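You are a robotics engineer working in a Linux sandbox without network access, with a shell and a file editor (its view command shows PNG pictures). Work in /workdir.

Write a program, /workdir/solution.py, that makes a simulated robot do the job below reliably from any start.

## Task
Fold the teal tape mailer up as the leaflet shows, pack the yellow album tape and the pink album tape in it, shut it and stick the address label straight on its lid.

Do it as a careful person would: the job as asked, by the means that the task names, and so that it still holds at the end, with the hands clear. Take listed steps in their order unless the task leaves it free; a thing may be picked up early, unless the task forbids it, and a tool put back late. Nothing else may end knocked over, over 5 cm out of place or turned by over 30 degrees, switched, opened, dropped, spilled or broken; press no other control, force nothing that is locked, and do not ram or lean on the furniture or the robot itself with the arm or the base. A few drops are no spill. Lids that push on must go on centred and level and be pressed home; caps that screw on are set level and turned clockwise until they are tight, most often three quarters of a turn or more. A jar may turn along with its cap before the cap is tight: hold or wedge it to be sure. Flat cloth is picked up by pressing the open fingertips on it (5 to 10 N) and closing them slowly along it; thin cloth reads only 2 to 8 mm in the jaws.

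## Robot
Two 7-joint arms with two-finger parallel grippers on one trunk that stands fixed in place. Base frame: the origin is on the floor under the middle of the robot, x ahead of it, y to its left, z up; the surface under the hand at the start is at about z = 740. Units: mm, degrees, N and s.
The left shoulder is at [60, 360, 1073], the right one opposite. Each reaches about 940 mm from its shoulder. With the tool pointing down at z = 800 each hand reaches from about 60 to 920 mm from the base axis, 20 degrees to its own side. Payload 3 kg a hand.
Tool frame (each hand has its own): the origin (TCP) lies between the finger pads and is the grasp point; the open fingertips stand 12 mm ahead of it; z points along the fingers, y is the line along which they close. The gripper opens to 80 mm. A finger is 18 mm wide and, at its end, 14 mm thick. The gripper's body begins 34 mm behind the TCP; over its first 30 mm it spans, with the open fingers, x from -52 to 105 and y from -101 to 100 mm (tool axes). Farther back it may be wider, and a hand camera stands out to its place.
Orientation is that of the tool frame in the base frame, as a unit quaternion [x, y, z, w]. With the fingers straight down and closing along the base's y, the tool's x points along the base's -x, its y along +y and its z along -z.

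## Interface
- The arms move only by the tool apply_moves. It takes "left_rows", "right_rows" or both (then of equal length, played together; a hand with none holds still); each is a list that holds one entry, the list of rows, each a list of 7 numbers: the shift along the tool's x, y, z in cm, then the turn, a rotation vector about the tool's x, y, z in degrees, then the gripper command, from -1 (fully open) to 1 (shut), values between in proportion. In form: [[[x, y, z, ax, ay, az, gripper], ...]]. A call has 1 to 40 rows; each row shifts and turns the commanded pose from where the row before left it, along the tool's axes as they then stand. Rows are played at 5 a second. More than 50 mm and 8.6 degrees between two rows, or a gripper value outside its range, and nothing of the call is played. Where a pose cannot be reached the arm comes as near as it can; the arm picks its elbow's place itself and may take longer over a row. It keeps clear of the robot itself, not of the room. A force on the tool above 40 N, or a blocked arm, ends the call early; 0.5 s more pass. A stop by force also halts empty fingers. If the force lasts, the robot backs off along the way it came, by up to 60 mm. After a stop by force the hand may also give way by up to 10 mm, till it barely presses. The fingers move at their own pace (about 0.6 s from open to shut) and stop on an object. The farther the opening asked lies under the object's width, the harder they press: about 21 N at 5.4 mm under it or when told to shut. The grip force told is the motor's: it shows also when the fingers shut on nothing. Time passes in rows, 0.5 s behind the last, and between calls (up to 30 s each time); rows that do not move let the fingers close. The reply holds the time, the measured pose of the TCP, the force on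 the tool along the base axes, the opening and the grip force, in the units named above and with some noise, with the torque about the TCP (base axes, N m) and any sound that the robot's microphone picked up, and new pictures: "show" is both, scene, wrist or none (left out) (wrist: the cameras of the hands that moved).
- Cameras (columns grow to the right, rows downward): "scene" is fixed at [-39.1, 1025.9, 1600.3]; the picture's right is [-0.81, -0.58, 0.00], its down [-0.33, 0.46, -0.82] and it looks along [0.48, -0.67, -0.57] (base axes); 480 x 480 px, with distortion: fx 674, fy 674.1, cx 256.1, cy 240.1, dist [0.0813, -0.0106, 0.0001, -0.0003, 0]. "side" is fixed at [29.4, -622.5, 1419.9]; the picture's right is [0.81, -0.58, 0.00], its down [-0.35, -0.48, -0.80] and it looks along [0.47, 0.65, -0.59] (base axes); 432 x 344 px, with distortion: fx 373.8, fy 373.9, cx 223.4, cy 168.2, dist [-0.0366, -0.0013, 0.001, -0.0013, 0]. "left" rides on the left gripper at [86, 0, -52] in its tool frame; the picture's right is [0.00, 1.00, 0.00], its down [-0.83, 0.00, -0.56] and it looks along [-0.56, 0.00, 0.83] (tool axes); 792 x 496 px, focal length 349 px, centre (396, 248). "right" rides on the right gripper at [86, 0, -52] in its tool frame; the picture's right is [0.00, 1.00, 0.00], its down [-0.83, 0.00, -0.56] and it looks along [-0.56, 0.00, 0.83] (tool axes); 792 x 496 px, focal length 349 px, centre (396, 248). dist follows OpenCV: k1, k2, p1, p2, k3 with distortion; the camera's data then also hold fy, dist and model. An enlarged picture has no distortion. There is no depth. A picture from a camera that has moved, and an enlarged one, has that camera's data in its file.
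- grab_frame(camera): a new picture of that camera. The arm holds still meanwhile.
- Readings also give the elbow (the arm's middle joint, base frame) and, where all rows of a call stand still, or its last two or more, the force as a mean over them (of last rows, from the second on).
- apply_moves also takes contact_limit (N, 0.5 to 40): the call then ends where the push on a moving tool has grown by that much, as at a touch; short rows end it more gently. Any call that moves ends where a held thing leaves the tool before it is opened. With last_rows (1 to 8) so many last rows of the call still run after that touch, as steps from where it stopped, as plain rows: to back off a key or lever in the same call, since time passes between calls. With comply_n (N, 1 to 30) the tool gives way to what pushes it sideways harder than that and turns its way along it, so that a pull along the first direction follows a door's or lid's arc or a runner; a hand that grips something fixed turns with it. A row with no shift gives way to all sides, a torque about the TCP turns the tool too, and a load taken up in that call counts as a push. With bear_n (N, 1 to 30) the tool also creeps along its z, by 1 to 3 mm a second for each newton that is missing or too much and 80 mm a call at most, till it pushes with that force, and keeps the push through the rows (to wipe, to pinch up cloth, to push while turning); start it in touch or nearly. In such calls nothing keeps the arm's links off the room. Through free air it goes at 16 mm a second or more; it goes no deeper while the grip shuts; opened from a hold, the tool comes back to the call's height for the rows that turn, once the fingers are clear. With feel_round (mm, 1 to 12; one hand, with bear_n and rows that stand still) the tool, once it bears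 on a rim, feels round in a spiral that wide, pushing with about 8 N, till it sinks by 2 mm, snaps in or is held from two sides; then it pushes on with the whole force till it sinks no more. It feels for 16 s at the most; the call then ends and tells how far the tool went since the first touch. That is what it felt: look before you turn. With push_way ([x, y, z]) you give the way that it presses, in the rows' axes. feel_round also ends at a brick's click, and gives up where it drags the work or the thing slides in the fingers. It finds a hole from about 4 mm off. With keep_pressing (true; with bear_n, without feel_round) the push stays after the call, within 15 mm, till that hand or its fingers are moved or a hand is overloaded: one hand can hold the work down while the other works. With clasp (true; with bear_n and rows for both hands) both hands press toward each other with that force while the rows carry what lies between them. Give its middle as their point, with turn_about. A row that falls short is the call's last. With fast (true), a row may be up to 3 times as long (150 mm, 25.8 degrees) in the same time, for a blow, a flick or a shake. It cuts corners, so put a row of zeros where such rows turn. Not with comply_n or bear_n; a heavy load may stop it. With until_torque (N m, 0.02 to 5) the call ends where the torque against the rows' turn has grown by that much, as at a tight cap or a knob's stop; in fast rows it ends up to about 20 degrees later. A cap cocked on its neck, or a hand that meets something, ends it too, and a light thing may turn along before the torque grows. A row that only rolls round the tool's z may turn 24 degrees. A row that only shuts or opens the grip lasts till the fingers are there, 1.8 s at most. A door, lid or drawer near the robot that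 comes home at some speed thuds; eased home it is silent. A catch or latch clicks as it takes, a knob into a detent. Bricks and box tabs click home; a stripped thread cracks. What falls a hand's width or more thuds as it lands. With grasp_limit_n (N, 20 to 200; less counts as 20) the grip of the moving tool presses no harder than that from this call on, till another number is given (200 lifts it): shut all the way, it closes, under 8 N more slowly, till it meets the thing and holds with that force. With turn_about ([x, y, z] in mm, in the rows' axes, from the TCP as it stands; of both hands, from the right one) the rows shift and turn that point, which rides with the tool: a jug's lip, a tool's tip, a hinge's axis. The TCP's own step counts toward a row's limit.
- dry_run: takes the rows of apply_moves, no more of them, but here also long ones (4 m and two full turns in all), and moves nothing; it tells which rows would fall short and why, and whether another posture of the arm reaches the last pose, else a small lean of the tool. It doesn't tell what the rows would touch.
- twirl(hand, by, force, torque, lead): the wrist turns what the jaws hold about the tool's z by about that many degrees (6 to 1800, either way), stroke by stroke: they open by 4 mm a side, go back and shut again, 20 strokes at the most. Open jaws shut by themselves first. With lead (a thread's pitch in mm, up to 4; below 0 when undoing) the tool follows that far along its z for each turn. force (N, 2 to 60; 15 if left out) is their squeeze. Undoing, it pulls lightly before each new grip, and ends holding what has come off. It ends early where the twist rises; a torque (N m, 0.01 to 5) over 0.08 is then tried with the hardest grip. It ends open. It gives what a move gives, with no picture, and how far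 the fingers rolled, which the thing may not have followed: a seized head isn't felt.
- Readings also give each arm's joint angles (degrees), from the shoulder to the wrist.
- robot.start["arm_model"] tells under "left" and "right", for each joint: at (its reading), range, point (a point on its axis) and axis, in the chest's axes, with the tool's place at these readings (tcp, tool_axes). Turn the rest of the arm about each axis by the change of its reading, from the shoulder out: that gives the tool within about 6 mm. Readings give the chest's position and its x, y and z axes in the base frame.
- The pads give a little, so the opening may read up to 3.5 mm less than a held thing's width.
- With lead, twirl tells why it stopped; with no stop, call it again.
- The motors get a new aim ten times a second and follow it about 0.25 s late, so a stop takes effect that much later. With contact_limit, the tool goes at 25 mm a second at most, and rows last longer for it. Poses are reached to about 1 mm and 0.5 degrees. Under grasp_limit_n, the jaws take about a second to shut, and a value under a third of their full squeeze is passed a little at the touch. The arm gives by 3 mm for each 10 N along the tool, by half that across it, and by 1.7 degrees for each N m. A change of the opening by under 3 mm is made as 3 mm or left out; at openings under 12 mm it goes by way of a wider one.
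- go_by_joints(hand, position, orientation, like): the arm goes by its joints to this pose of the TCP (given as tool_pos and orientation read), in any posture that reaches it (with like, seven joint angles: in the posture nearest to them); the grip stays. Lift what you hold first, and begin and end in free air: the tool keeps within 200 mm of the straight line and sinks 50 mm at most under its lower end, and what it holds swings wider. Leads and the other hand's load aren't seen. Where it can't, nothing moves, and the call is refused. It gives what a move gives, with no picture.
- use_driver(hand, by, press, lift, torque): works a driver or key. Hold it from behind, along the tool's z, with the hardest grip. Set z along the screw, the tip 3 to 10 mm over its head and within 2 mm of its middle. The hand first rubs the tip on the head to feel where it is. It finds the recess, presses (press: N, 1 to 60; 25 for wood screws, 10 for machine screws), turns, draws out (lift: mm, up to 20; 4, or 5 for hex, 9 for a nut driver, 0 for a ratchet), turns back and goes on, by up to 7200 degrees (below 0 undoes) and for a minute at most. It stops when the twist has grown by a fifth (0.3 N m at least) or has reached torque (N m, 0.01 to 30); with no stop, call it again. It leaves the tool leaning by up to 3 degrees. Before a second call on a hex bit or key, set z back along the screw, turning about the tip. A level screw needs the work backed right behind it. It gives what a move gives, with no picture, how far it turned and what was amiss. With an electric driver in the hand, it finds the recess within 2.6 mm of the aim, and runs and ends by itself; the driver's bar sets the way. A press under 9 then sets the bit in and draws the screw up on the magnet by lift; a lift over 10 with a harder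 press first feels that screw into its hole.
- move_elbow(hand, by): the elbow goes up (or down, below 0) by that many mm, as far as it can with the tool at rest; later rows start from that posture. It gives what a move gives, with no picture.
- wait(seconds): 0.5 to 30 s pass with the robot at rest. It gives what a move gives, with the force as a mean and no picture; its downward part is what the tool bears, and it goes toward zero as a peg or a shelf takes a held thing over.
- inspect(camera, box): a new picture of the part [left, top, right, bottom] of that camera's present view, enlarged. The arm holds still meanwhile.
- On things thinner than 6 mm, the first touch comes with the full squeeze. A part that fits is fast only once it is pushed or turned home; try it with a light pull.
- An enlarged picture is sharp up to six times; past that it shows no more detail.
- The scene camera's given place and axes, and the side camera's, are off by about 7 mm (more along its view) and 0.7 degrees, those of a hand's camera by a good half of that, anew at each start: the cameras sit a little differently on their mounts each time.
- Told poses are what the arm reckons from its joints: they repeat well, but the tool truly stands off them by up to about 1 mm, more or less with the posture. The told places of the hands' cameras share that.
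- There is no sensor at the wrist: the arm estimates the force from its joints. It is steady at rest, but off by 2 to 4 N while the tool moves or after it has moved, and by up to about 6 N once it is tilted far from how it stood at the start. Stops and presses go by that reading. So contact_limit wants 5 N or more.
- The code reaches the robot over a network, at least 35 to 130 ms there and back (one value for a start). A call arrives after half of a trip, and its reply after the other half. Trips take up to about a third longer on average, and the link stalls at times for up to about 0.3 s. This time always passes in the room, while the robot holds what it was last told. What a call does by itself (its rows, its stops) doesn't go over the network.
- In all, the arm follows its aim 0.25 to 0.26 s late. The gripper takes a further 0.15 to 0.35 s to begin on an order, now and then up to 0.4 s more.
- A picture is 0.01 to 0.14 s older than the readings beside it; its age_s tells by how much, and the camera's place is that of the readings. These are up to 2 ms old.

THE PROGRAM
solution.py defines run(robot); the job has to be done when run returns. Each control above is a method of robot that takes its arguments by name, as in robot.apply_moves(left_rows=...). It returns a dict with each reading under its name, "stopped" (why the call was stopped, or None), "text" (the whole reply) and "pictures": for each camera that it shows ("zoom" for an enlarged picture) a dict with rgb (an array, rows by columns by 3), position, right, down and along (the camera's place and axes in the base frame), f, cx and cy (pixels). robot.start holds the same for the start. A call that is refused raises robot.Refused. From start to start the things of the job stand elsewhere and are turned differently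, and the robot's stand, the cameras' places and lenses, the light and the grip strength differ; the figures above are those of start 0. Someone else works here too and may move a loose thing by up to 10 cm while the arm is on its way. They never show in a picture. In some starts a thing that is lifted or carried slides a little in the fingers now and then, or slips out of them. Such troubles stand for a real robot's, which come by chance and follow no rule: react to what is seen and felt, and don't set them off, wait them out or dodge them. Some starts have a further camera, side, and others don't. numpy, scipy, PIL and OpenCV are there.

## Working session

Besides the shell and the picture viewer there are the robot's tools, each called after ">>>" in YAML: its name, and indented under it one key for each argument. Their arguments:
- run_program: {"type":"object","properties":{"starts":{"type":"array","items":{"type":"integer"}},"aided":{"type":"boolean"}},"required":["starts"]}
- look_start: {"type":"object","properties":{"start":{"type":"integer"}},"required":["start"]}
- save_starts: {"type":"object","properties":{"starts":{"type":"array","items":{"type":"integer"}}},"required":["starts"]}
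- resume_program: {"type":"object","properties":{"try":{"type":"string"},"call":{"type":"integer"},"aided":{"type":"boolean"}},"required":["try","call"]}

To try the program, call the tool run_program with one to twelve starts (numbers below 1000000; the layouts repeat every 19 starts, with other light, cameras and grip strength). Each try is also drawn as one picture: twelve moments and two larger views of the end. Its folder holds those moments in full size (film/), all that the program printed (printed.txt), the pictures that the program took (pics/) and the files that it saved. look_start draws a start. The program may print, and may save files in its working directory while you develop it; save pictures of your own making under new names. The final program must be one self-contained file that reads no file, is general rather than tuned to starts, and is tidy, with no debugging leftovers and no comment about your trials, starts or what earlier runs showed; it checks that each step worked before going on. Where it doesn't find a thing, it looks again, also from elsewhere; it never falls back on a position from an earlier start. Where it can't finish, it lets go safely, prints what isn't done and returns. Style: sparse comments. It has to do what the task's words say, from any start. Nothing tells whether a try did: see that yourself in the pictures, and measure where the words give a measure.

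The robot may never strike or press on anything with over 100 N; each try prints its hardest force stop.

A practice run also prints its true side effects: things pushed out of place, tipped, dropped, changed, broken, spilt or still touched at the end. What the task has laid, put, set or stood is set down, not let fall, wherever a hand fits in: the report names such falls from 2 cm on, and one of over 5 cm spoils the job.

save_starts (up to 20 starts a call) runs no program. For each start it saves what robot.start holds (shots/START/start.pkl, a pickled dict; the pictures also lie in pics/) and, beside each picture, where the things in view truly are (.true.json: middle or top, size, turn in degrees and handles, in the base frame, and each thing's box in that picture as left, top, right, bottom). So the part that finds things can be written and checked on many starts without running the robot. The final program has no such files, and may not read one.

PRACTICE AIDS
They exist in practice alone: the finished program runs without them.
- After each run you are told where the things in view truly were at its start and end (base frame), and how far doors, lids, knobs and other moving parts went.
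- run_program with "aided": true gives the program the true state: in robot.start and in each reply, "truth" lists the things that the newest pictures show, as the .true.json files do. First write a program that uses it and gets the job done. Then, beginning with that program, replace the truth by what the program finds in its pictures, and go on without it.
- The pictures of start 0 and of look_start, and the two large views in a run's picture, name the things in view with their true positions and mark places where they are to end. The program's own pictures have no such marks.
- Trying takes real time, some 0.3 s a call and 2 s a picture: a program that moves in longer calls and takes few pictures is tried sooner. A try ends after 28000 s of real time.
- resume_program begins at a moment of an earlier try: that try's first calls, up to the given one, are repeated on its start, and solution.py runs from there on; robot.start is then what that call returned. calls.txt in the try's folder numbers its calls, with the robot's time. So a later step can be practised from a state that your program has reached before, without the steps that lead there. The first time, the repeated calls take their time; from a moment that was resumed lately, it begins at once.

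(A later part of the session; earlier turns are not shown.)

```bash
cd /workdir; mkdir -p v; cat > mont.py <<'E'
import sys
from PIL import Image, ImageDraw
def mont(files,out,cols,w):
    ims=[Image.open(f).convert('RGB') for f in files]
    ims=[i.resize((w,int(i.height*w/i.width)),Image.LANCZOS) for i in ims]
    h=max(i.height for i in ims)
    rows=(len(ims)+cols-1)//cols
    M=Image.new('RGB',(cols*w,rows*h))
    d=ImageDraw.Draw(M)
    for k,i in enumerate(ims):
        M.paste(i,((k%cols)*w,(k//cols)*h))
        d.text(((k%cols)*w+3,(k//cols)*h+3),files[k][-34:],fill=(255,255,0))
    M.save(out)
if __name__=='__main__':
    mont(sys.argv[4:],sys.argv[1],int(sys.argv[2]),int(sys.argv[3]))
E
python3 mont.py v/a.png 4 400 $(for i in 0 1 2 3 4 5 6 7 8 9 10 11; do echo shots/$i/pics/000_scene.png; done)
python3 mont.py v/b.png 3 600 $(for i in 0 1 2 3 4 5 6 7 8 9 10 11; do echo shots/$i/pics/000_left.png; done)
python3 - <<'E'
import json,glob
T={}
for f in glob.glob('shots/*/pics/*.true.json'):
    for t in json.load(open(f))['things']: T.setdefault(t['name'],(f,t))
for n,(f,t) in T.items(): print(f,t)
E
```

```text
shots/3/pics/000_side.true.json {'name': 'teal tape mailer', 'centre': [420.0, -22.0, 741.0], 'size': [176.0, 113.0, 3.0], 'yaw': -91.0, 'tilt': 0, 'foot_top_z': [740.0, 743.0], 'box': [171, 176, 224, 203]}
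shots/3/pics/000_side.true.json {'name': 'yellow album tape', 'centre': [397.0, -316.0, 783.0], 'size': [109.0, 70.0, 17.0], 'yaw': -99.0, 'tilt': 90, 'foot_top_z': [748.0, 818.0], 'box': [97, 165, 132, 184]}
shots/3/pics/000_side.true.json {'name': 'teal tape mailer inside', 'top': [424.0, -22.0, 743.0], 'size': [132.0, 86.0], 'yaw': -91.0}
shots/3/pics/000_side.true.json {'name': 'pink album tape', 'centre': [466.0, -327.0, 783.0], 'size': [109.0, 70.0, 17.0], 'yaw': -99.0, 'tilt': 90, 'foot_top_z': [748.0, 818.0], 'box': [88, 180, 122, 189]}
shots/3/pics/000_side.true.json {'name': 'address label', 'centre': [374.0, 387.0, 815.0], 'size': [60.0, 90.0, 0.0], 'yaw': -125.0, 'tilt': 0, 'foot_top_z': [814.0, 816.0], 'box': [303, 156, 329, 180]}
shots/3/pics/000_side.true.json {'name': 'pickup leaflet', 'centre': [676.0, -370.0, 873.0], 'size': [420.0, 193.0, 265.0], 'yaw': 90.0, 'tilt': 0, 'foot_top_z': [740.0, 1005.0], 'box': [-4, 187, 152, 289]}
shots/3/pics/000_side.true.json {'name': 'mailer leaflet', 'centre': [650.0, 381.0, 873.0], 'size': [420.0, 193.0, 265.0], 'yaw': -89.0, 'tilt': 0, 'foot_top_z': [740.0, 1005.0], 'box': [254, 222, 449, 285]}
shots/3/pics/000_side.true.json {'name': 'power tube', 'centre': [485.0, -507.0, 794.0], 'size': [33.0, 33.0, 88.0], 'yaw': -90.0, 'tilt': 0, 'foot_top_z': [749.0, 838.0], 'box': [42, 183, 54, 189]}
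shots/3/pics/000_side.true.json {'name': 'teal tape mailer left lid wing', 'centre': [595.0, 74.0, 741.0], 'handles': [[607.0, 96.0, 741.0]], 'moves': 'turns', 'axis': [1.0, -0.02, 0.0], 'pivot': [592.0, 52.0, 741.0], 'now': 0.0, 'shut_open': [90.0, 0.0], 'box': [217, 219, 234, 247]}
shots/3/pics/000_side.true.json {'name': 'teal tape mailer left back ear', 'centre': [508.0, 86.0, 741.0], 'handles': [[504.0, 106.0, 741.0]], 'moves': 'turns', 'axis': [1.0, -0.02, 0.0], 'pivot': [509.0, 61.0, 741.0], 'now': 0.0, 'shut_open': [90.0, 0.0], 'box': [221, 204, 237, 219]}
shots/3/pics/000_side.true.json {'name': 'tape holder', 'centre': [431.0, -321.0, 751.0], 'size': [120.0, 125.0, 22.0], 'yaw': -99.0, 'tilt': 0, 'foot_top_z': [740.0, 762.0], 'box': [99, 177, 137, 192]}
shots/3/pics/000_side.true.json {'name': 'teal tape mailer left inner wall', 'centre': [423.0, 164.0, 741.0], 'handles': [[424.0, 186.0, 741.0]], 'moves': 'turns', 'axis': [1.0, -0.02, 0.0], 'pivot': [423.0, 134.0, 741.0], 'now': 0.0, 'shut_open': [90.0, 0.0], 'box': [242, 178, 260, 203]}
shots/3/pics/000_side.true.json {'name': 'teal tape mailer left wall top', 'centre': [423.0, 130.0, 741.0], 'moves': 'turns', 'axis': [1.0, -0.02, 0.0], 'pivot': [423.0, 127.0, 741.0], 'now': 0.0, 'shut_open': [90.0, 0.0], 'box': [240, 178, 242, 203]}
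shots/3/pics/000_side.true.json {'name': 'preamp tube', 'centre': [420.0, -507.0, 780.0], 'size': [22.0, 22.0, 55.0], 'yaw': -90.0, 'tilt': 0, 'foot_top_z': [753.0, 808.0], 'box': [55, 173, 64, 185]}
shots/3/pics/000_side.true.json {'name': 'teal tape mailer left outer wall', 'centre': [422.0, 97.0, 741.0], 'moves': 'turns', 'axis': [1.0, -0.02, 0.0], 'pivot': [422.0, 66.0, 741.0], 'now': -0.0, 'shut_open': [90.0, 0.0], 'box': [223, 177, 241, 204]}
shots/3/pics/000_side.true.json {'name': 'rectifier tube', 'centre': [485.0, -565.0, 788.0], 'size': [33.0, 33.0, 76.0], 'yaw': -90.0, 'tilt': 0, 'foot_top_z': [749.0, 826.0], 'box': [27, 184, 36, 188]}
shots/8/pics/000_side.true.json {'name': 'teal tape mailer right inner wall', 'centre': [466.0, -193.0, 741.0], 'handles': [[472.0, -214.0, 741.0]], 'moves': 'turns', 'axis': [-0.96, -0.27, 0.0], 'pivot': [458.0, -164.0, 741.0], 'now': 0.0, 'shut_open': [90.0, 0.0], 'box': [233, 144, 258, 153]}
shots/8/pics/000_side.true.json {'name': 'teal tape mailer right wall top', 'centre': [457.0, -161.0, 741.0], 'moves': 'turns', 'axis': [-0.96, -0.27, 0.0], 'pivot': [456.0, -157.0, 741.0], 'now': 0.0, 'shut_open': [90.0, 0.0], 'box': [233, 152, 258, 154]}
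shots/8/pics/000_side.true.json {'name': 'tube block', 'centre': [490.0, -565.0, 750.0], 'size': [170.0, 160.0, 20.0], 'yaw': -90.0, 'tilt': 0, 'foot_top_z': [740.0, 760.0], 'box': [244, 97, 283, 120]}
shots/8/pics/000_side.true.json {'name': 'teal tape mailer right outer wall', 'centre': [448.0, -128.0, 741.0], 'moves': 'turns', 'axis': [-0.96, -0.27, 0.0], 'pivot': [440.0, -99.0, 741.0], 'now': -0.0, 'shut_open': [90.0, 0.0], 'box': [232, 153, 258, 162]}
shots/5/pics/000_side.true.json {'name': 'label feeder', 'centre': [392.0, 358.0, 777.0], 'size': [120.0, 118.0, 75.0], 'yaw': -74.0, 'tilt': 0, 'foot_top_z': [740.0, 815.0], 'box': [262, 182, 319, 244]}
shots/17/pics/000_side.true.json {'name': 'teal tape mailer left front ear', 'centre': [396.0, 134.0, 741.0], 'handles': [[398.0, 153.0, 741.0]], 'moves': 'turns', 'axis': [0.99, 0.13, 0.0], 'pivot': [398.0, 108.0, 741.0], 'now': -0.0, 'shut_open': [90.0, 0.0], 'box': [208, 172, 230, 186]}
shots/17/pics/000_side.true.json {'name': 'teal tape mailer back wall', 'centre': [582.0, 48.0, 741.0], 'moves': 'turns', 'axis': [0.13, -0.99, 0.0], 'pivot': [552.0, 43.0, 741.0], 'now': -0.0, 'shut_open': [90.0, 0.0], 'box': [185, 210, 250, 252]}
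shots/17/pics/000_side.true.json {'name': 'teal tape mailer front wall', 'centre': [410.0, 24.0, 741.0], 'moves': 'turns', 'axis': [-0.13, 0.99, 0.0], 'pivot': [440.0, 28.0, 741.0], 'now': 0.0, 'shut_open': [90.0, 0.0], 'box': [159, 176, 217, 209]}
shots/9/pics/000_side.true.json {'name': 'blue pole magnet', 'centre': [815.0, 105.0, 759.0], 'size': [10.0, 10.0, 19.0], 'yaw': 90.0, 'tilt': 0, 'foot_top_z': [750.0, 769.0]}
shots/9/pics/000_side.true.json {'name': 'red pole magnet', 'centre': [815.0, 132.0, 759.0], 'size': [10.0, 10.0, 19.0], 'yaw': 90.0, 'tilt': 0, 'foot_top_z': [750.0, 769.0]}
shots/9/pics/000_side.true.json {'name': 'teal tape mailer tuck flap', 'centre': [601.0, -67.0, 741.0], 'handles': [[619.0, -71.0, 741.0]], 'moves': 'turns', 'axis': [-0.2, -0.98, 0.0], 'pivot': [574.0, -62.0, 741.0], 'now': -0.0, 'shut_open': [90.0, 0.0], 'box': [202, 92, 249, 113]}
shots/2/pics/000_side.true.json {'name': 'teal tape mailer lid', 'centre': [637.0, -54.0, 741.0], 'moves': 'turns', 'axis': [-0.17, -0.99, 0.0], 'pivot': [582.0, -45.0, 741.0], 'now': -0.0, 'shut_open': [90.0, 0.0], 'box': [193, 231, 253, 277]}
shots/11/pics/000_side.true.json {'name': 'teal tape mailer right back ear', 'centre': [519.0, -57.0, 741.0], 'handles': [[515.0, -77.0, 741.0]], 'moves': 'turns', 'axis': [-1.0, 0.0, 0.0], 'pivot': [521.0, -32.0, 741.0], 'now': 0.0, 'shut_open': [90.0, 0.0], 'box': [313, 125, 341, 142]}
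shots/13/pics/000_side.true.json {'name': 'teal tape mailer right front ear', 'centre': [348.0, -99.0, 741.0], 'handles': [[352.0, -118.0, 741.0]], 'moves': 'turns', 'axis': [-1.0, 0.02, 0.0], 'pivot': [347.0, -74.0, 741.0], 'now': -0.0, 'shut_open': [90.0, 0.0], 'box': [275, 116, 293, 131]}
shots/6/pics/000_side.true.json {'name': 'teal tape mailer right lid wing', 'centre': [635.0, -133.0, 741.0], 'handles': [[635.0, -157.0, 741.0]], 'moves': 'turns', 'axis': [-0.87, 0.49, 0.0], 'pivot': [644.0, -112.0, 741.0], 'now': 0.0, 'shut_open': [90.0, 0.0], 'box': [265, 217, 308, 238]}
```

View /workdir/v/a.png

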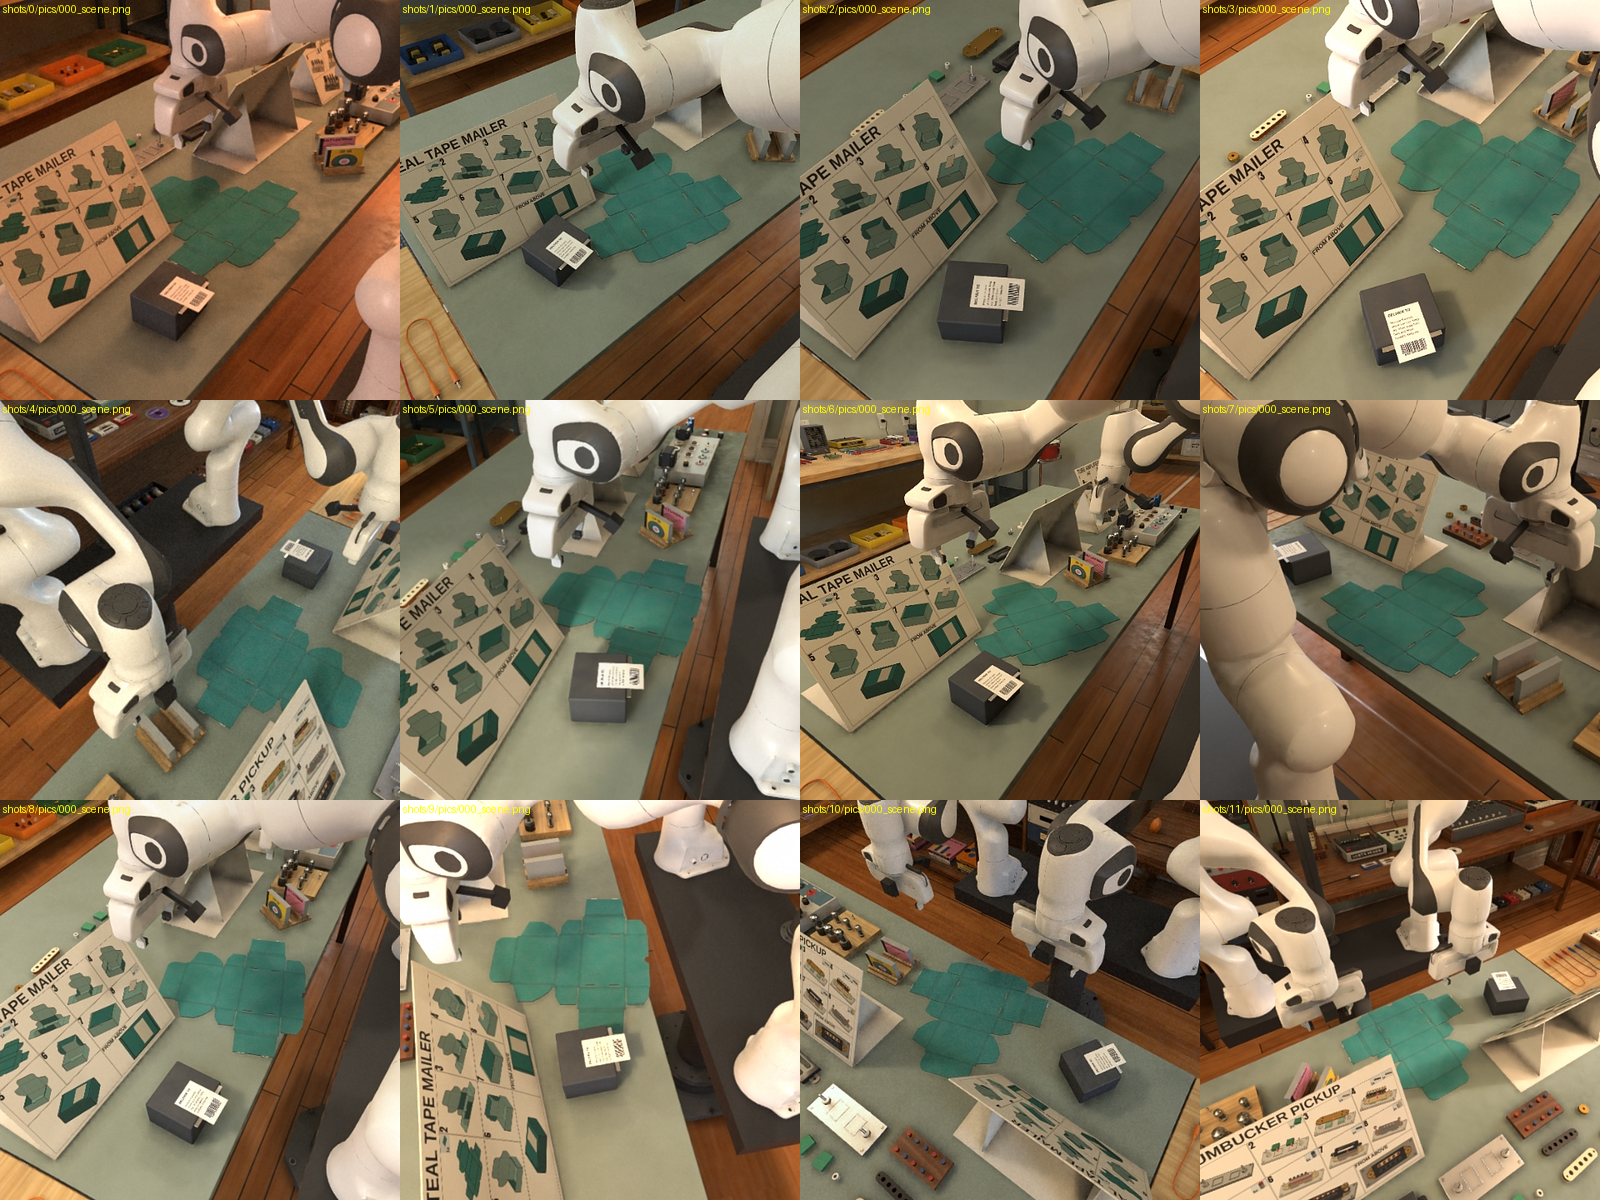

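View /workdir/v/b.png

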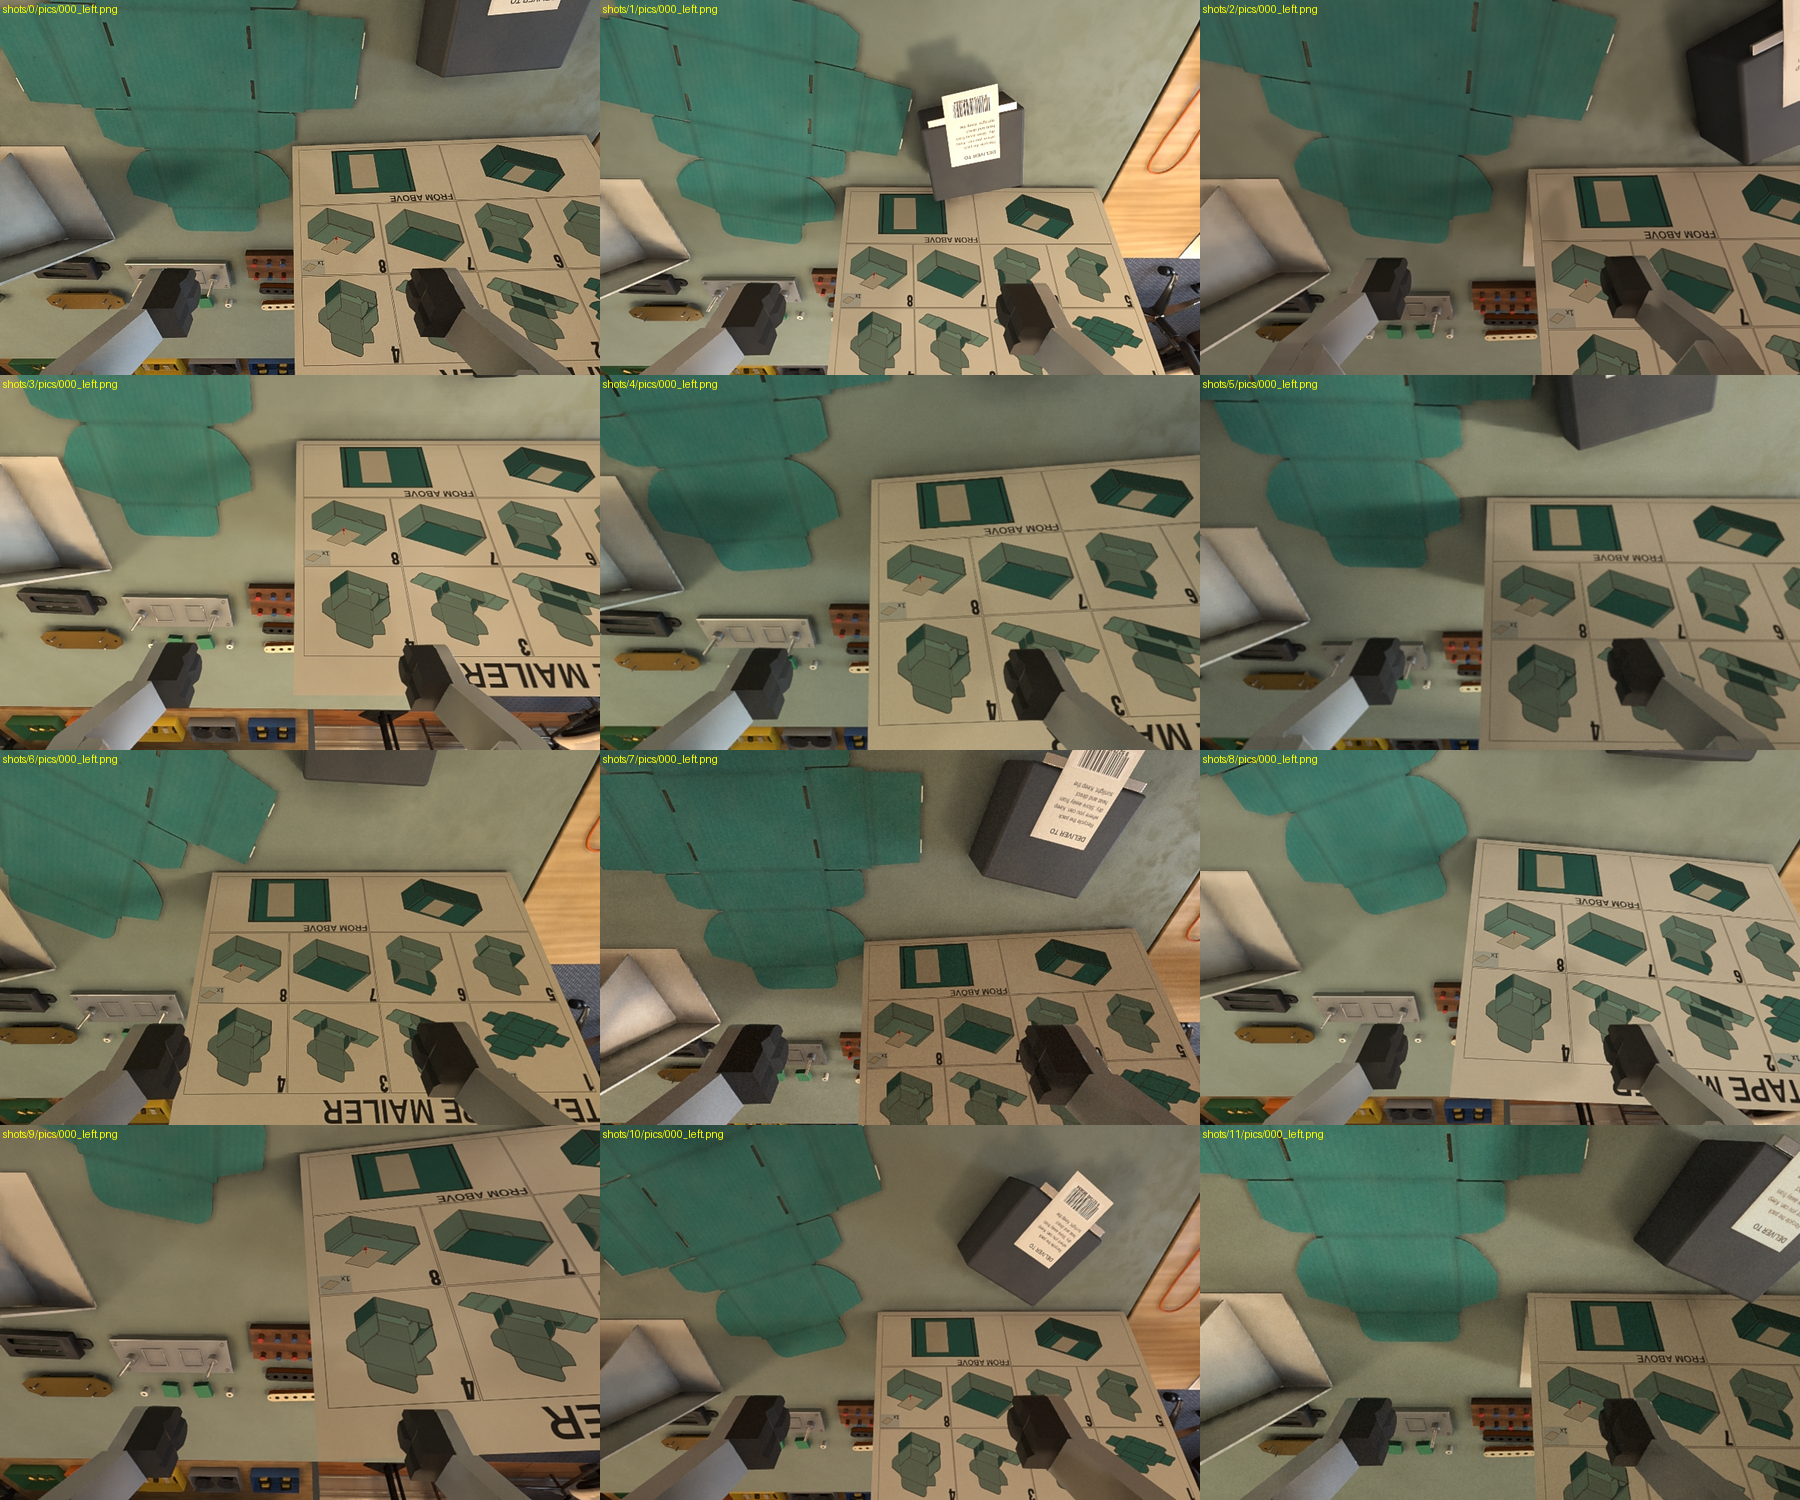

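```bash
cd /workdir; cat > solution.py <<'E'
import numpy as np, pickle
from PIL import Image
from scipy.spatial.transform import Rotation as R
def run(robot):
    s=robot.start
    for i,box in enumerate([[386,180,792,496],[400,260,620,370],[580,260,792,370],[400,350,620,496],[580,350,792,496],[420,185,770,275]]):
        r=robot.inspect(camera='left',box=box)
        print(r['pictures']['zoom']['rgb'].shape)
    # look at the leaflet face on
    r=robot.go_by_joints(hand='left',position=[560,390,1010],orientation=R.from_matrix(np.array([[-1,0,0],[0,1,0],[0,0,-1.]]).T@R.from_rotvec([0,-0.35,0]).as_matrix()).as_quat().tolist())
    print(r['text'])
    r=robot.grab_frame(camera='left')
    print(r['text'])
    r=robot.inspect(camera='left',box=[100,0,700,400])
E
```

```text
(no output)
```

>>> run_program:
  starts: [0]
  aided: true

```text
start 0: the program ran to its end; ended at 3 s after 9 calls; force stops 0; side effects: none; picture: runs/002_start0/film.png
truly, at the start (base frame, mm): teal tape mailer middle [568.0, 45.0, 741.0], turned -91.0 degrees; yellow album tape middle [468.0, -349.0, 783.0], turned -136.0 degrees; teal tape mailer inside top [572.0, 45.0, 743.0], turned -91.0 degrees; pink album tape middle [516.0, -400.0, 783.0], turned -136.0 degrees; address label middle [470.0, 382.0, 815.0], turned -85.0 degrees; teal tape mailer left wall top middle [572.0, 198.0, 741.0], turned to 0.0 degrees (shut 90.0, open 0.0); teal tape mailer left outer wall middle [571.0, 164.0, 741.0], turned to -0.0 degrees (shut 90.0, open 0.0); teal tape mailer left inner wall middle [573.0, 231.0, 741.0], turned to 0.0 degrees (shut 90.0, open 0.0); teal tape mailer left back ear middle [657.0, 153.0, 741.0], turned to 0.0 degrees (shut 90.0, open 0.0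); teal tape mailer left front ear middle [485.0, 156.0, 741.0], turned to -0.0 degrees (shut 90.0, open 0.0); tape holder middle [492.0, -375.0, 751.0], turned -136.0 degrees; teal tape mailer left lid wing middle [744.0, 140.0, 741.0], turned to 0.0 degrees (shut 90.0, open 0.0); mailer leaflet middle [766.0, 390.0, 873.0], turned -88.0 degrees; teal tape mailer back wall middle [656.0, 43.0, 741.0], turned to -0.0 degrees (shut 90.0, open 0.0); label feeder middle [508.0, 385.0, 777.0], turned -85.0 degrees; teal tape mailer front wall middle [482.0, 47.0, 741.0], turned to 0.0 degrees (shut 90.0, open 0.0)
truly, at the end (base frame, mm): teal tape mailer middle [568.0, 45.0, 741.0], turned -91.0 degrees; yellow album tape middle [468.0, -349.0, 783.0], turned -136.0 degrees; teal tape mailer inside top [572.0, 45.0, 743.0], turned -91.0 degrees; pink album tape middle [516.0, -400.0, 783.0], turned -136.0 degrees; address label middle [470.0, 382.0, 815.0], turned -85.0 degrees; label feeder middle [508.0, 385.0, 777.0], turned -85.0 degrees; mailer leaflet middle [766.0, 390.0, 873.0], turned -88.0 degrees; teal tape mailer left inner wall middle [573.0, 231.0, 741.0], turned to 0.0 degrees (shut 90.0, open 0.0); tape holder middle [492.0, -375.0, 751.0], turned -136.0 degrees; teal tape mailer left wall top middle [572.0, 198.0, 741.0], turned to 0.0 degrees (shut 90.0, open 0.0); teal tape mailer left outer wall middle [571.0, 164.0, 741.0], turned to -0.0 degrees (shut 90.0, open 0.0); teal tape mailer right inner wall middle [564.0, -141.0, 741.0], turned to 0.0 degrees (shut 90.0, open 0.0); teal tape mailer left front ear middle [485.0, 156.0, 741.0], turned to -0.0 degrees (shut 90.0, open 0.0); teal tape mailer left back ear middle [657.0, 153.0, 741.0],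 turned to 0.0 degrees (shut 90.0, open 0.0); teal tape mailer right wall top middle [565.0, -108.0, 741.0], turned to 0.0 degrees (shut 90.0, open 0.0); preamp tube middle [520.0, -507.0, 780.0], turned -90.0 degrees
truly, parts that move: teal tape mailer left wall top turns from 90 (shut) to 0 (open) degrees: 0 at the start, 0 to 0 on the way, 0 at the end; teal tape mailer left outer wall turns from 90 (shut) to 0 (open) degrees: -0 at the start, -0 to -0 on the way, -0 at the end; teal tape mailer left inner wall turns from 90 (shut) to 0 (open) degrees: 0 at the start, 0 to 0 on the way, 0 at the end; teal tape mailer left back ear turns from 90 (shut) to 0 (open) degrees: 0 at the start, 0 to 0 on the way, 0 at the end; teal tape mailer left front ear turns from 90 (shut) to 0 (open) degrees: -0 at the start, -0 to -0 on the way, -0 at the end; teal tape mailer left lid wing turns from 90 (shut) to 0 (open) degrees: 0 at the start, 0 to 0 on the way, 0 at the end; teal tape mailer back wall turns from 90 (shut) to 0 (open) degrees: -0 at the start, -0 to -0 on the way, -0 at the end; teal tape mailer front wall turns from 90 (shut) to 0 (open) degrees: 0 at the start, 0 to 0 on the way, 0 at the end
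(496, 792, 3)
(496, 792, 3)
(496, 792, 3)
(496, 792, 3)
(496, 792, 3)
(496, 792, 3)
clock: 2.9
left_tool_pos: [559.9, 389.9, 1009.8]
left_orientation: [0.002, 0.985, 0.0, 0.173]
left_force: [-0.9, -0.4, 1.6]
left_moment: [-0.05, 0.05, 0.01]
left_width: 79.9
left_grip_force: 0.0
left_joint angles: [-6.5, -10.2, 3.1, 147.1, 4.4, 23.3, -7.2]
left_elbow: [84.8, 358.1, 1399.0]
right_tool_pos: [440.8, -266.6, 1053.8]
right_orientation: [-0.001, 1.0, 0.0, 0.0]
right_force: [0.7, -0.9, 0.0]
right_moment: [0.12, -0.03, 0.01]
right_width: 79.9
right_grip_force: 0.0
right_joint angles: [7.4, -26.4, 6.0, 148.0, 3.1, 58.3, 11.1]
right_elbow: [-6.9, -359.9, 1393.1]
chest position: [0.0, -0.1, 1073.0]
chest axes: [[1.0, 0.0, 0.0], [0.0, 1.0, 0.0], [0.0, 0.0, 1.0]]
taken
```

```bash
cd /workdir; find runs | head -50; cat runs/002_start0/calls.txt; python3 - <<'E'
from PIL import Image
import glob
fs=sorted(glob.glob('runs/002_start0/pics/*.png')); print(fs)
E
```

```text
runs
runs/002_start0
runs/002_start0/film
runs/002_start0/film/01_0s.png
runs/002_start0/film/03_0s.png
runs/002_start0/film/11_3s.png
runs/002_start0/film/07_3s.png
runs/002_start0/film/10_3s.png
runs/002_start0/film/06_3s.png
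runs/002_start0/film/02_0s.png
runs/002_start0/film/09_3s.png
runs/002_start0/film/00_0s.png
runs/002_start0/film/04_0s.png
runs/002_start0/film/08_3s.png
runs/002_start0/film/05_0s.png
runs/002_start0/calls.txt
runs/002_start0/solution.py
runs/002_start0/printed.txt
runs/002_start0/pics
runs/002_start0/pics/004_zoom.png
runs/002_start0/pics/000_scene.png
runs/002_start0/pics/003_zoom.json
runs/002_start0/pics/005_zoom.png
runs/002_start0/pics/000_left.json
runs/002_start0/pics/000_left.png
runs/002_start0/pics/008_left.png
runs/002_start0/pics/002_zoom.json
runs/002_start0/pics/000_scene.json
runs/002_start0/pics/009_zoom.png
runs/002_start0/pics/008_left.json
runs/002_start0/pics/000_right.png
runs/002_start0/pics/001_zoom.png
runs/002_start0/pics/001_zoom.json
runs/002_start0/pics/006_zoom.json
runs/002_start0/pics/006_zoom.png
runs/002_start0/pics/004_zoom.json
runs/002_start0/pics/000_side.json
runs/002_start0/pics/003_zoom.png
runs/002_start0/pics/009_zoom.json
runs/002_start0/pics/002_zoom.png
runs/002_start0/pics/005_zoom.json
runs/002_start0/pics/000_right.json
runs/002_start0/pics/000_side.png
runs/002_start0/film.png
1 0.1 s inspect
2 0.2 s inspect
3 0.3 s inspect
4 0.3 s inspect
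5 0.4 s inspect
6 0.5 s inspect
7 2.9 s go_by_joints
8 2.9 s grab_frame
9 3.0 s inspect
['runs/002_start0/pics/000_left.png', 'runs/002_start0/pics/000_right.png', 'runs/002_start0/pics/000_scene.png', 'runs/002_start0/pics/000_side.png', 'runs/002_start0/pics/001_zoom.png', 'runs/002_start0/pics/002_zoom.png', 'runs/002_start0/pics/003_zoom.png', 'runs/002_start0/pics/004_zoom.png', 'runs/002_start0/pics/005_zoom.png', 'runs/002_start0/pics/006_zoom.png', 'runs/002_start0/pics/008_left.png', 'runs/002_start0/pics/009_zoom.png']
```

View /workdir/runs/002_start0/film.png

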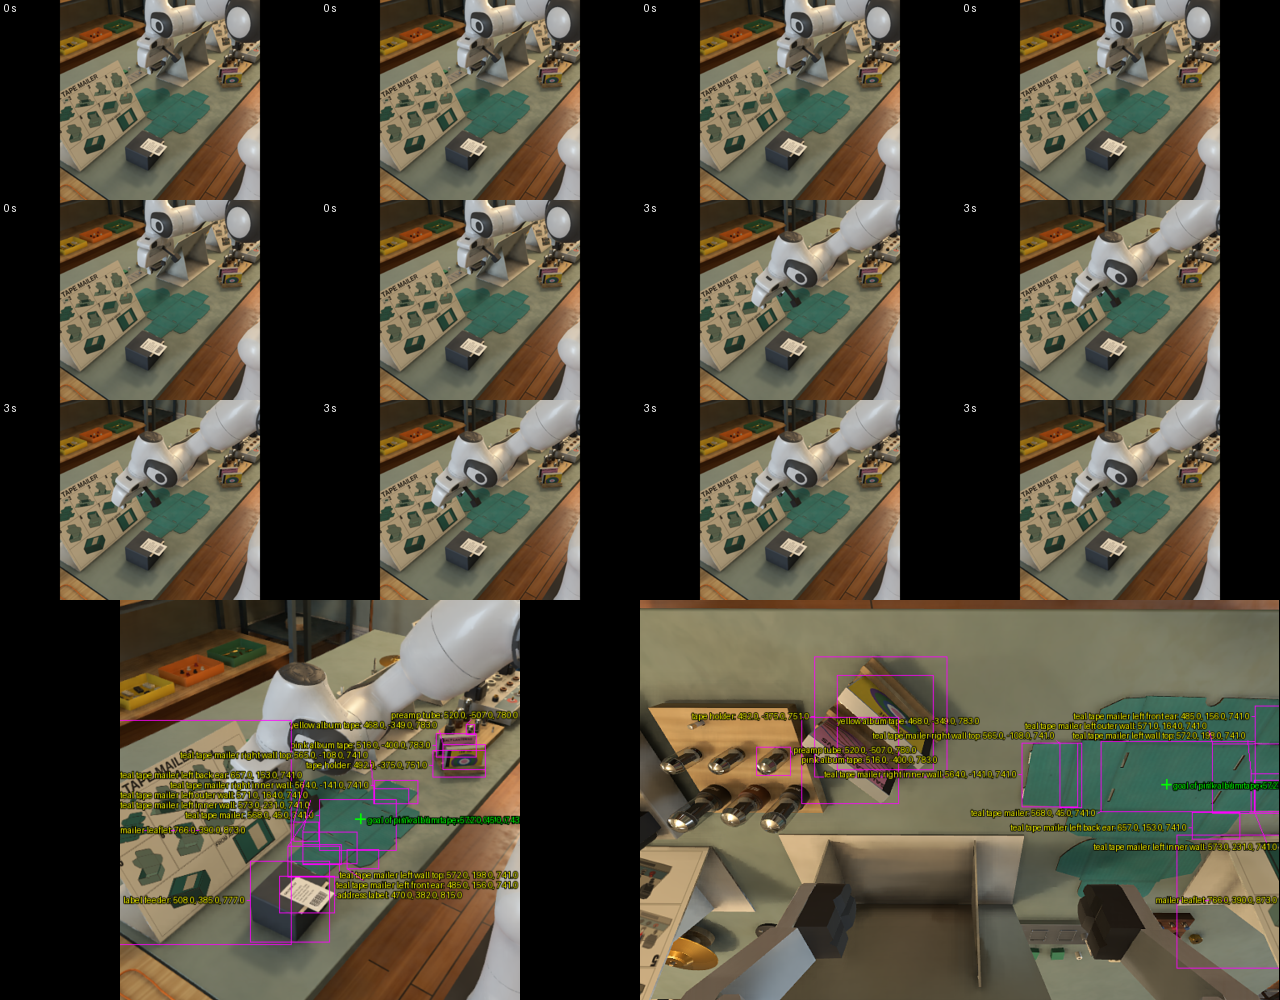

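```bash
cd /workdir; python3 - <<'E'
from PIL import Image
fs=['002_zoom','003_zoom','004_zoom','005_zoom','006_zoom','008_left']
M=Image.new('RGB',(792*2,496*3))
for k,f in enumerate(fs):
    M.paste(Image.open(f'runs/002_start0/pics/{f}.png').rotate(180),((k%2)*792,(k//2)*496))
M.save('v/a.png')
E
```

```text
(no output)
```

View /workdir/v/a.png

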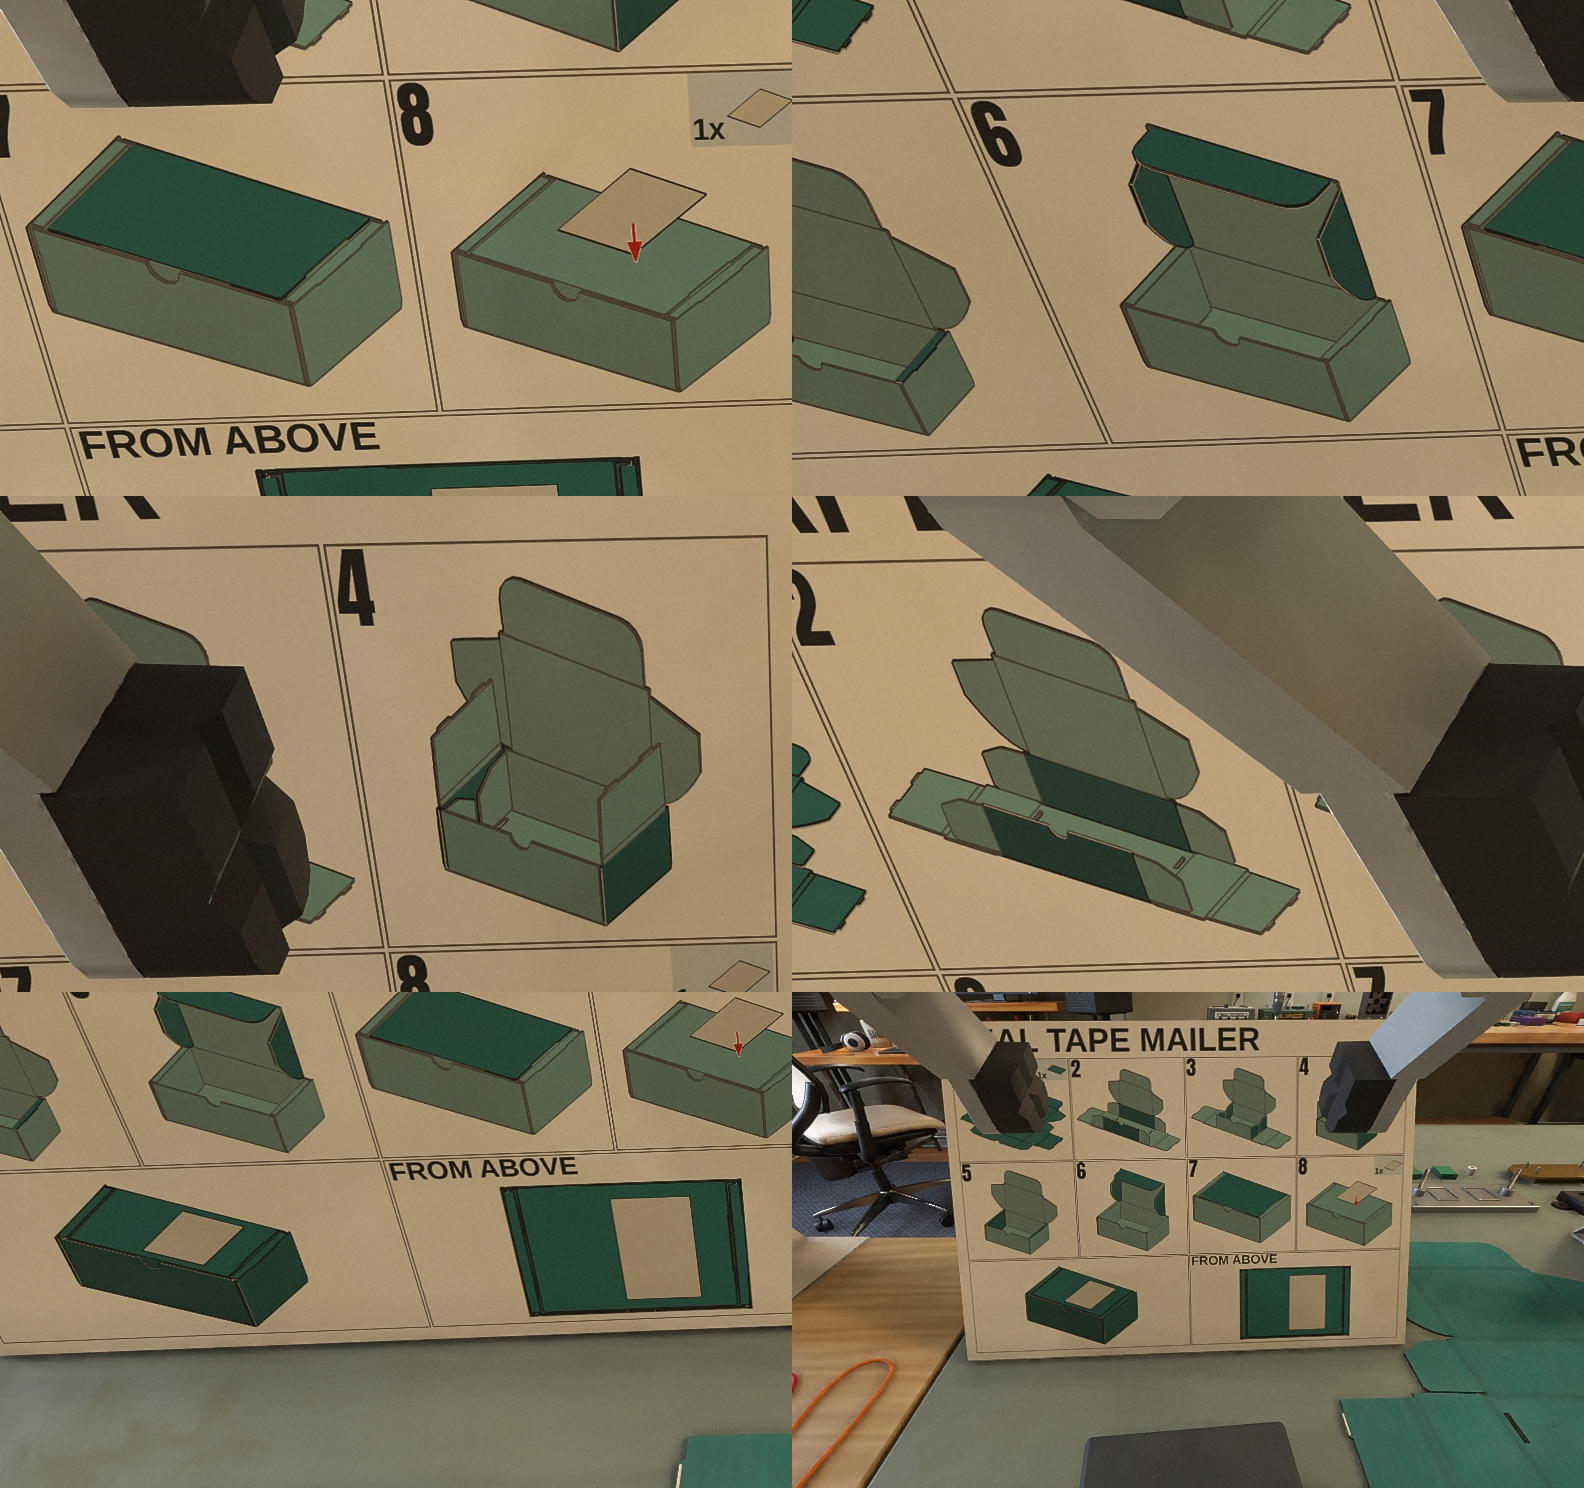

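```bash
cd /workdir; cat > lib0.py <<'E'
import numpy as np, pickle
from PIL import Image
from scipy.spatial.transform import Rotation as R
def camrot(along, down):
    # tool rotation whose camera looks along `along` with picture-down near `down`
    a=np.array(along,float);a/=np.linalg.norm(a)
    d=np.array(down,float);d-=a*(a@d);d/=np.linalg.norm(d)
    r=np.cross(d,a)
    C=np.array([r,d,a]).T
    Ct=np.array([[0,1,0],[-0.8272,0,-0.5619],[-0.5619,0,0.8272]]).T
    return C@Ct.T
def campose(eye,target,down):
    M=camrot(np.array(target,float)-eye,down)
    return np.array(eye,float)-M@np.array([86,0,-52.]),M
def goj(robot,hand,p,M,**k):
    return robot.go_by_joints(hand=hand,position=[float(v) for v in p],orientation=R.from_matrix(M).as_quat().tolist(),**k)
E
cat lib0.py > solution.py; cat >> solution.py <<'E'
def run(robot):
    p,M=campose([500,390,1030],[760,390,870],[0,0,1]); r=goj(robot,'left',p,M)
    r=robot.grab_frame(camera='left')
    for b in [[230,190,400,300],[390,190,560,300],[230,100,560,220],[230,20,560,160]]:
        robot.inspect(camera='left',box=b)
    p,M=campose([620,45,1060],[620,45,740],[1,0,0]); r=goj(robot,'left',p+[0,0,60],M); r=goj(robot,'left',p,M); print(r['text'])
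    r=robot.grab_frame(camera='left')
    for b in [[160,40,400,200],[390,40,630,200],[160,180,400,340],[390,180,630,340],[260,300,530,460]]:
        robot.inspect(camera='left',box=b)
    D=np.diag([-1.,1,-1])
    goj(robot,'left',[480,100,1000],D)
    p,M=campose([480,-60,1020],[480,100,1020],[0,0,1]); 
    try:
        r=goj(robot,'right',[440,-300,1100],D)
        p,M=campose([480,-100,1050],[480,100,1010],[0,0,1]); r=goj(robot,'right',p+[0,-40,0],M); print(r['text'])
        robot.grab_frame(camera='right')
        robot.inspect(camera='right',box=[300,190,492,310])
        robot.apply_moves(left_rows=[[[0,0,0,0,0,-18,-1]]*5])
        robot.grab_frame(camera='right')
        robot.inspect(camera='right',box=[300,190,492,310])
        r=robot.apply_moves(left_rows=[[[0,0,0,0,0,0,1]]*5]); print(r['text'])
        robot.grab_frame(camera='right')
        robot.inspect(camera='right',box=[330,207,462,290])
        robot.grab_frame(camera='left')
    except robot.Refused as e: print(e)
E
```

```text
(no output)
```

>>> run_program:
  starts: [0]
  aided: true

```text
start 0: the program crashed; ended at 2 s after 7 calls; force stops 0; side effects: none; picture: runs/003_start0/film.png
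truly, at the start (base frame, mm): teal tape mailer middle [568.0, 45.0, 741.0], turned -91.0 degrees; yellow album tape middle [468.0, -349.0, 783.0], turned -136.0 degrees; teal tape mailer inside top [572.0, 45.0, 743.0], turned -91.0 degrees; pink album tape middle [516.0, -400.0, 783.0], turned -136.0 degrees; address label middle [470.0, 382.0, 815.0], turned -85.0 degrees; teal tape mailer left wall top middle [572.0, 198.0, 741.0], turned to 0.0 degrees (shut 90.0, open 0.0); teal tape mailer left outer wall middle [571.0, 164.0, 741.0], turned to -0.0 degrees (shut 90.0, open 0.0); teal tape mailer left inner wall middle [573.0, 231.0, 741.0], turned to 0.0 degrees (shut 90.0, open 0.0); teal tape mailer left back ear middle [657.0, 153.0, 741.0], turned to 0.0 degrees (shut 90.0, open 0.0); teal tape mailer left front ear middle [485.0, 156.0, 741.0], turned to -0.0 degrees (shut 90.0, open 0.0); tape holder middle [492.0, -375.0, 751.0], turned -136.0 degrees; teal tape mailer left lid wing middle [744.0, 140.0, 741.0], turned to 0.0 degrees (shut 90.0, open 0.0); mailer leaflet middle [766.0, 390.0, 873.0], turned -88.0 degrees; teal tape mailer back wall middle [656.0, 43.0, 741.0], turned to -0.0 degrees (shut 90.0, open 0.0); label feeder middle [508.0, 385.0, 777.0], turned -85.0 degrees; teal tape mailer front wall middle [482.0, 47.0, 741.0], turned to 0.0 degrees (shut 90.0, open 0.0)
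truly, at the end (base frame, mm): teal tape mailer middle [568.0, 45.0, 741.0], turned -91.0 degrees; yellow album tape middle [468.0, -349.0, 783.0], turned -136.0 degrees; teal tape mailer inside top [572.0, 45.0, 743.0], turned -91.0 degrees; pink album tape middle [516.0, -400.0, 783.0], turned -136.0 degrees; address label middle [470.0, 382.0, 815.0], turned -85.0 degrees; mailer leaflet middle [766.0, 390.0, 873.0], turned -88.0 degrees; label feeder middle [508.0, 385.0, 777.0], turned -85.0 degrees; teal tape mailer left inner wall middle [573.0, 231.0, 741.0], turned to 0.0 degrees (shut 90.0, open 0.0); tape holder middle [492.0, -375.0, 751.0], turned -136.0 degrees; teal tape mailer left wall top middle [572.0, 198.0, 741.0], turned to 0.0 degrees (shut 90.0, open 0.0); teal tape mailer right inner wall middle [564.0, -141.0, 741.0], turned to 0.0 degrees (shut 90.0, open 0.0); teal tape mailer left outer wall middle [571.0, 164.0, 741.0], turned to -0.0 degrees (shut 90.0, open 0.0); teal tape mailer left back ear middle [657.0, 153.0, 741.0], turned to 0.0 degrees (shut 90.0, open 0.0); preamp tube middle [520.0, -507.0, 780.0], turned -90.0 degrees; teal tape mailer right wall top middle [565.0, -108.0, 741.0], turned to 0.0 degrees (shut 90.0, open 0.0); teal tape mailer right front ear middle [480.0, -63.0, 741.0], turned to -0.0 degrees (shut 90.0, open 0.0)
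truly, parts that move: teal tape mailer left wall top turns from 90 (shut) to 0 (open) degrees: 0 at the start, 0 to 0 on the way, 0 at the end; teal tape mailer left outer wall turns from 90 (shut) to 0 (open) degrees: -0 at the start, -0 to -0 on the way, -0 at the end; teal tape mailer left inner wall turns from 90 (shut) to 0 (open) degrees: 0 at the start, 0 to 0 on the way, 0 at the end; teal tape mailer left back ear turns from 90 (shut) to 0 (open) degrees: 0 at the start, 0 to 0 on the way, 0 at the end; teal tape mailer left front ear turns from 90 (shut) to 0 (open) degrees: -0 at the start, -0 to -0 on the way, -0 at the end; teal tape mailer left lid wing turns from 90 (shut) to 0 (open) degrees: 0 at the start, 0 to 0 on the way, 0 at the end; teal tape mailer back wall turns from 90 (shut) to 0 (open) degrees: -0 at the start, -0 to -0 on the way, -0 at the end; teal tape mailer front wall turns from 90 (shut) to 0 (open) degrees: 0 at the start, 0 to 0 on the way, 0 at the end
Traceback (most recent call last):
  File "solution.py", line 22, in run
    p,M=campose([620,45,1060],[620,45,740],[1,0,0]); r=goj(robot,'left',p+[0,0,60],M); r=goj(robot,'left',p,M); print(r['text'])
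                                                       ~~~^^^^^^^^^^^^^^^^^^^^^^^^^^^
  File "solution.py", line 16, in goj
    return robot.go_by_joints(hand=hand,position=[float(v) for v in p],orientation=R.from_matrix(M).as_quat().tolist(),**k)
           ~~~~~~~~~~~~~~~~~~^^^^^^^^^^^^^^^^^^^^^^^^^^^^^^^^^^^^^^^^^^^^^^^^^^^^^^^^^^^^^^^^^^^^^^^^^^^^^^^^^^^^^^^^^^^^^^
Refused: it found no way there; nothing moved
```

```bash
cd /workdir; ls runs; ls runs/*/pics | tail -60 | grep png
```

```text
002_start0
003_start0
000_left.png
000_right.png
000_scene.png
000_side.png
001_zoom.png
002_zoom.png
003_zoom.png
004_zoom.png
005_zoom.png
006_zoom.png
008_left.png
009_zoom.png
000_left.png
000_right.png
000_scene.png
000_side.png
002_left.png
003_zoom.png
004_zoom.png
005_zoom.png
006_zoom.png
```

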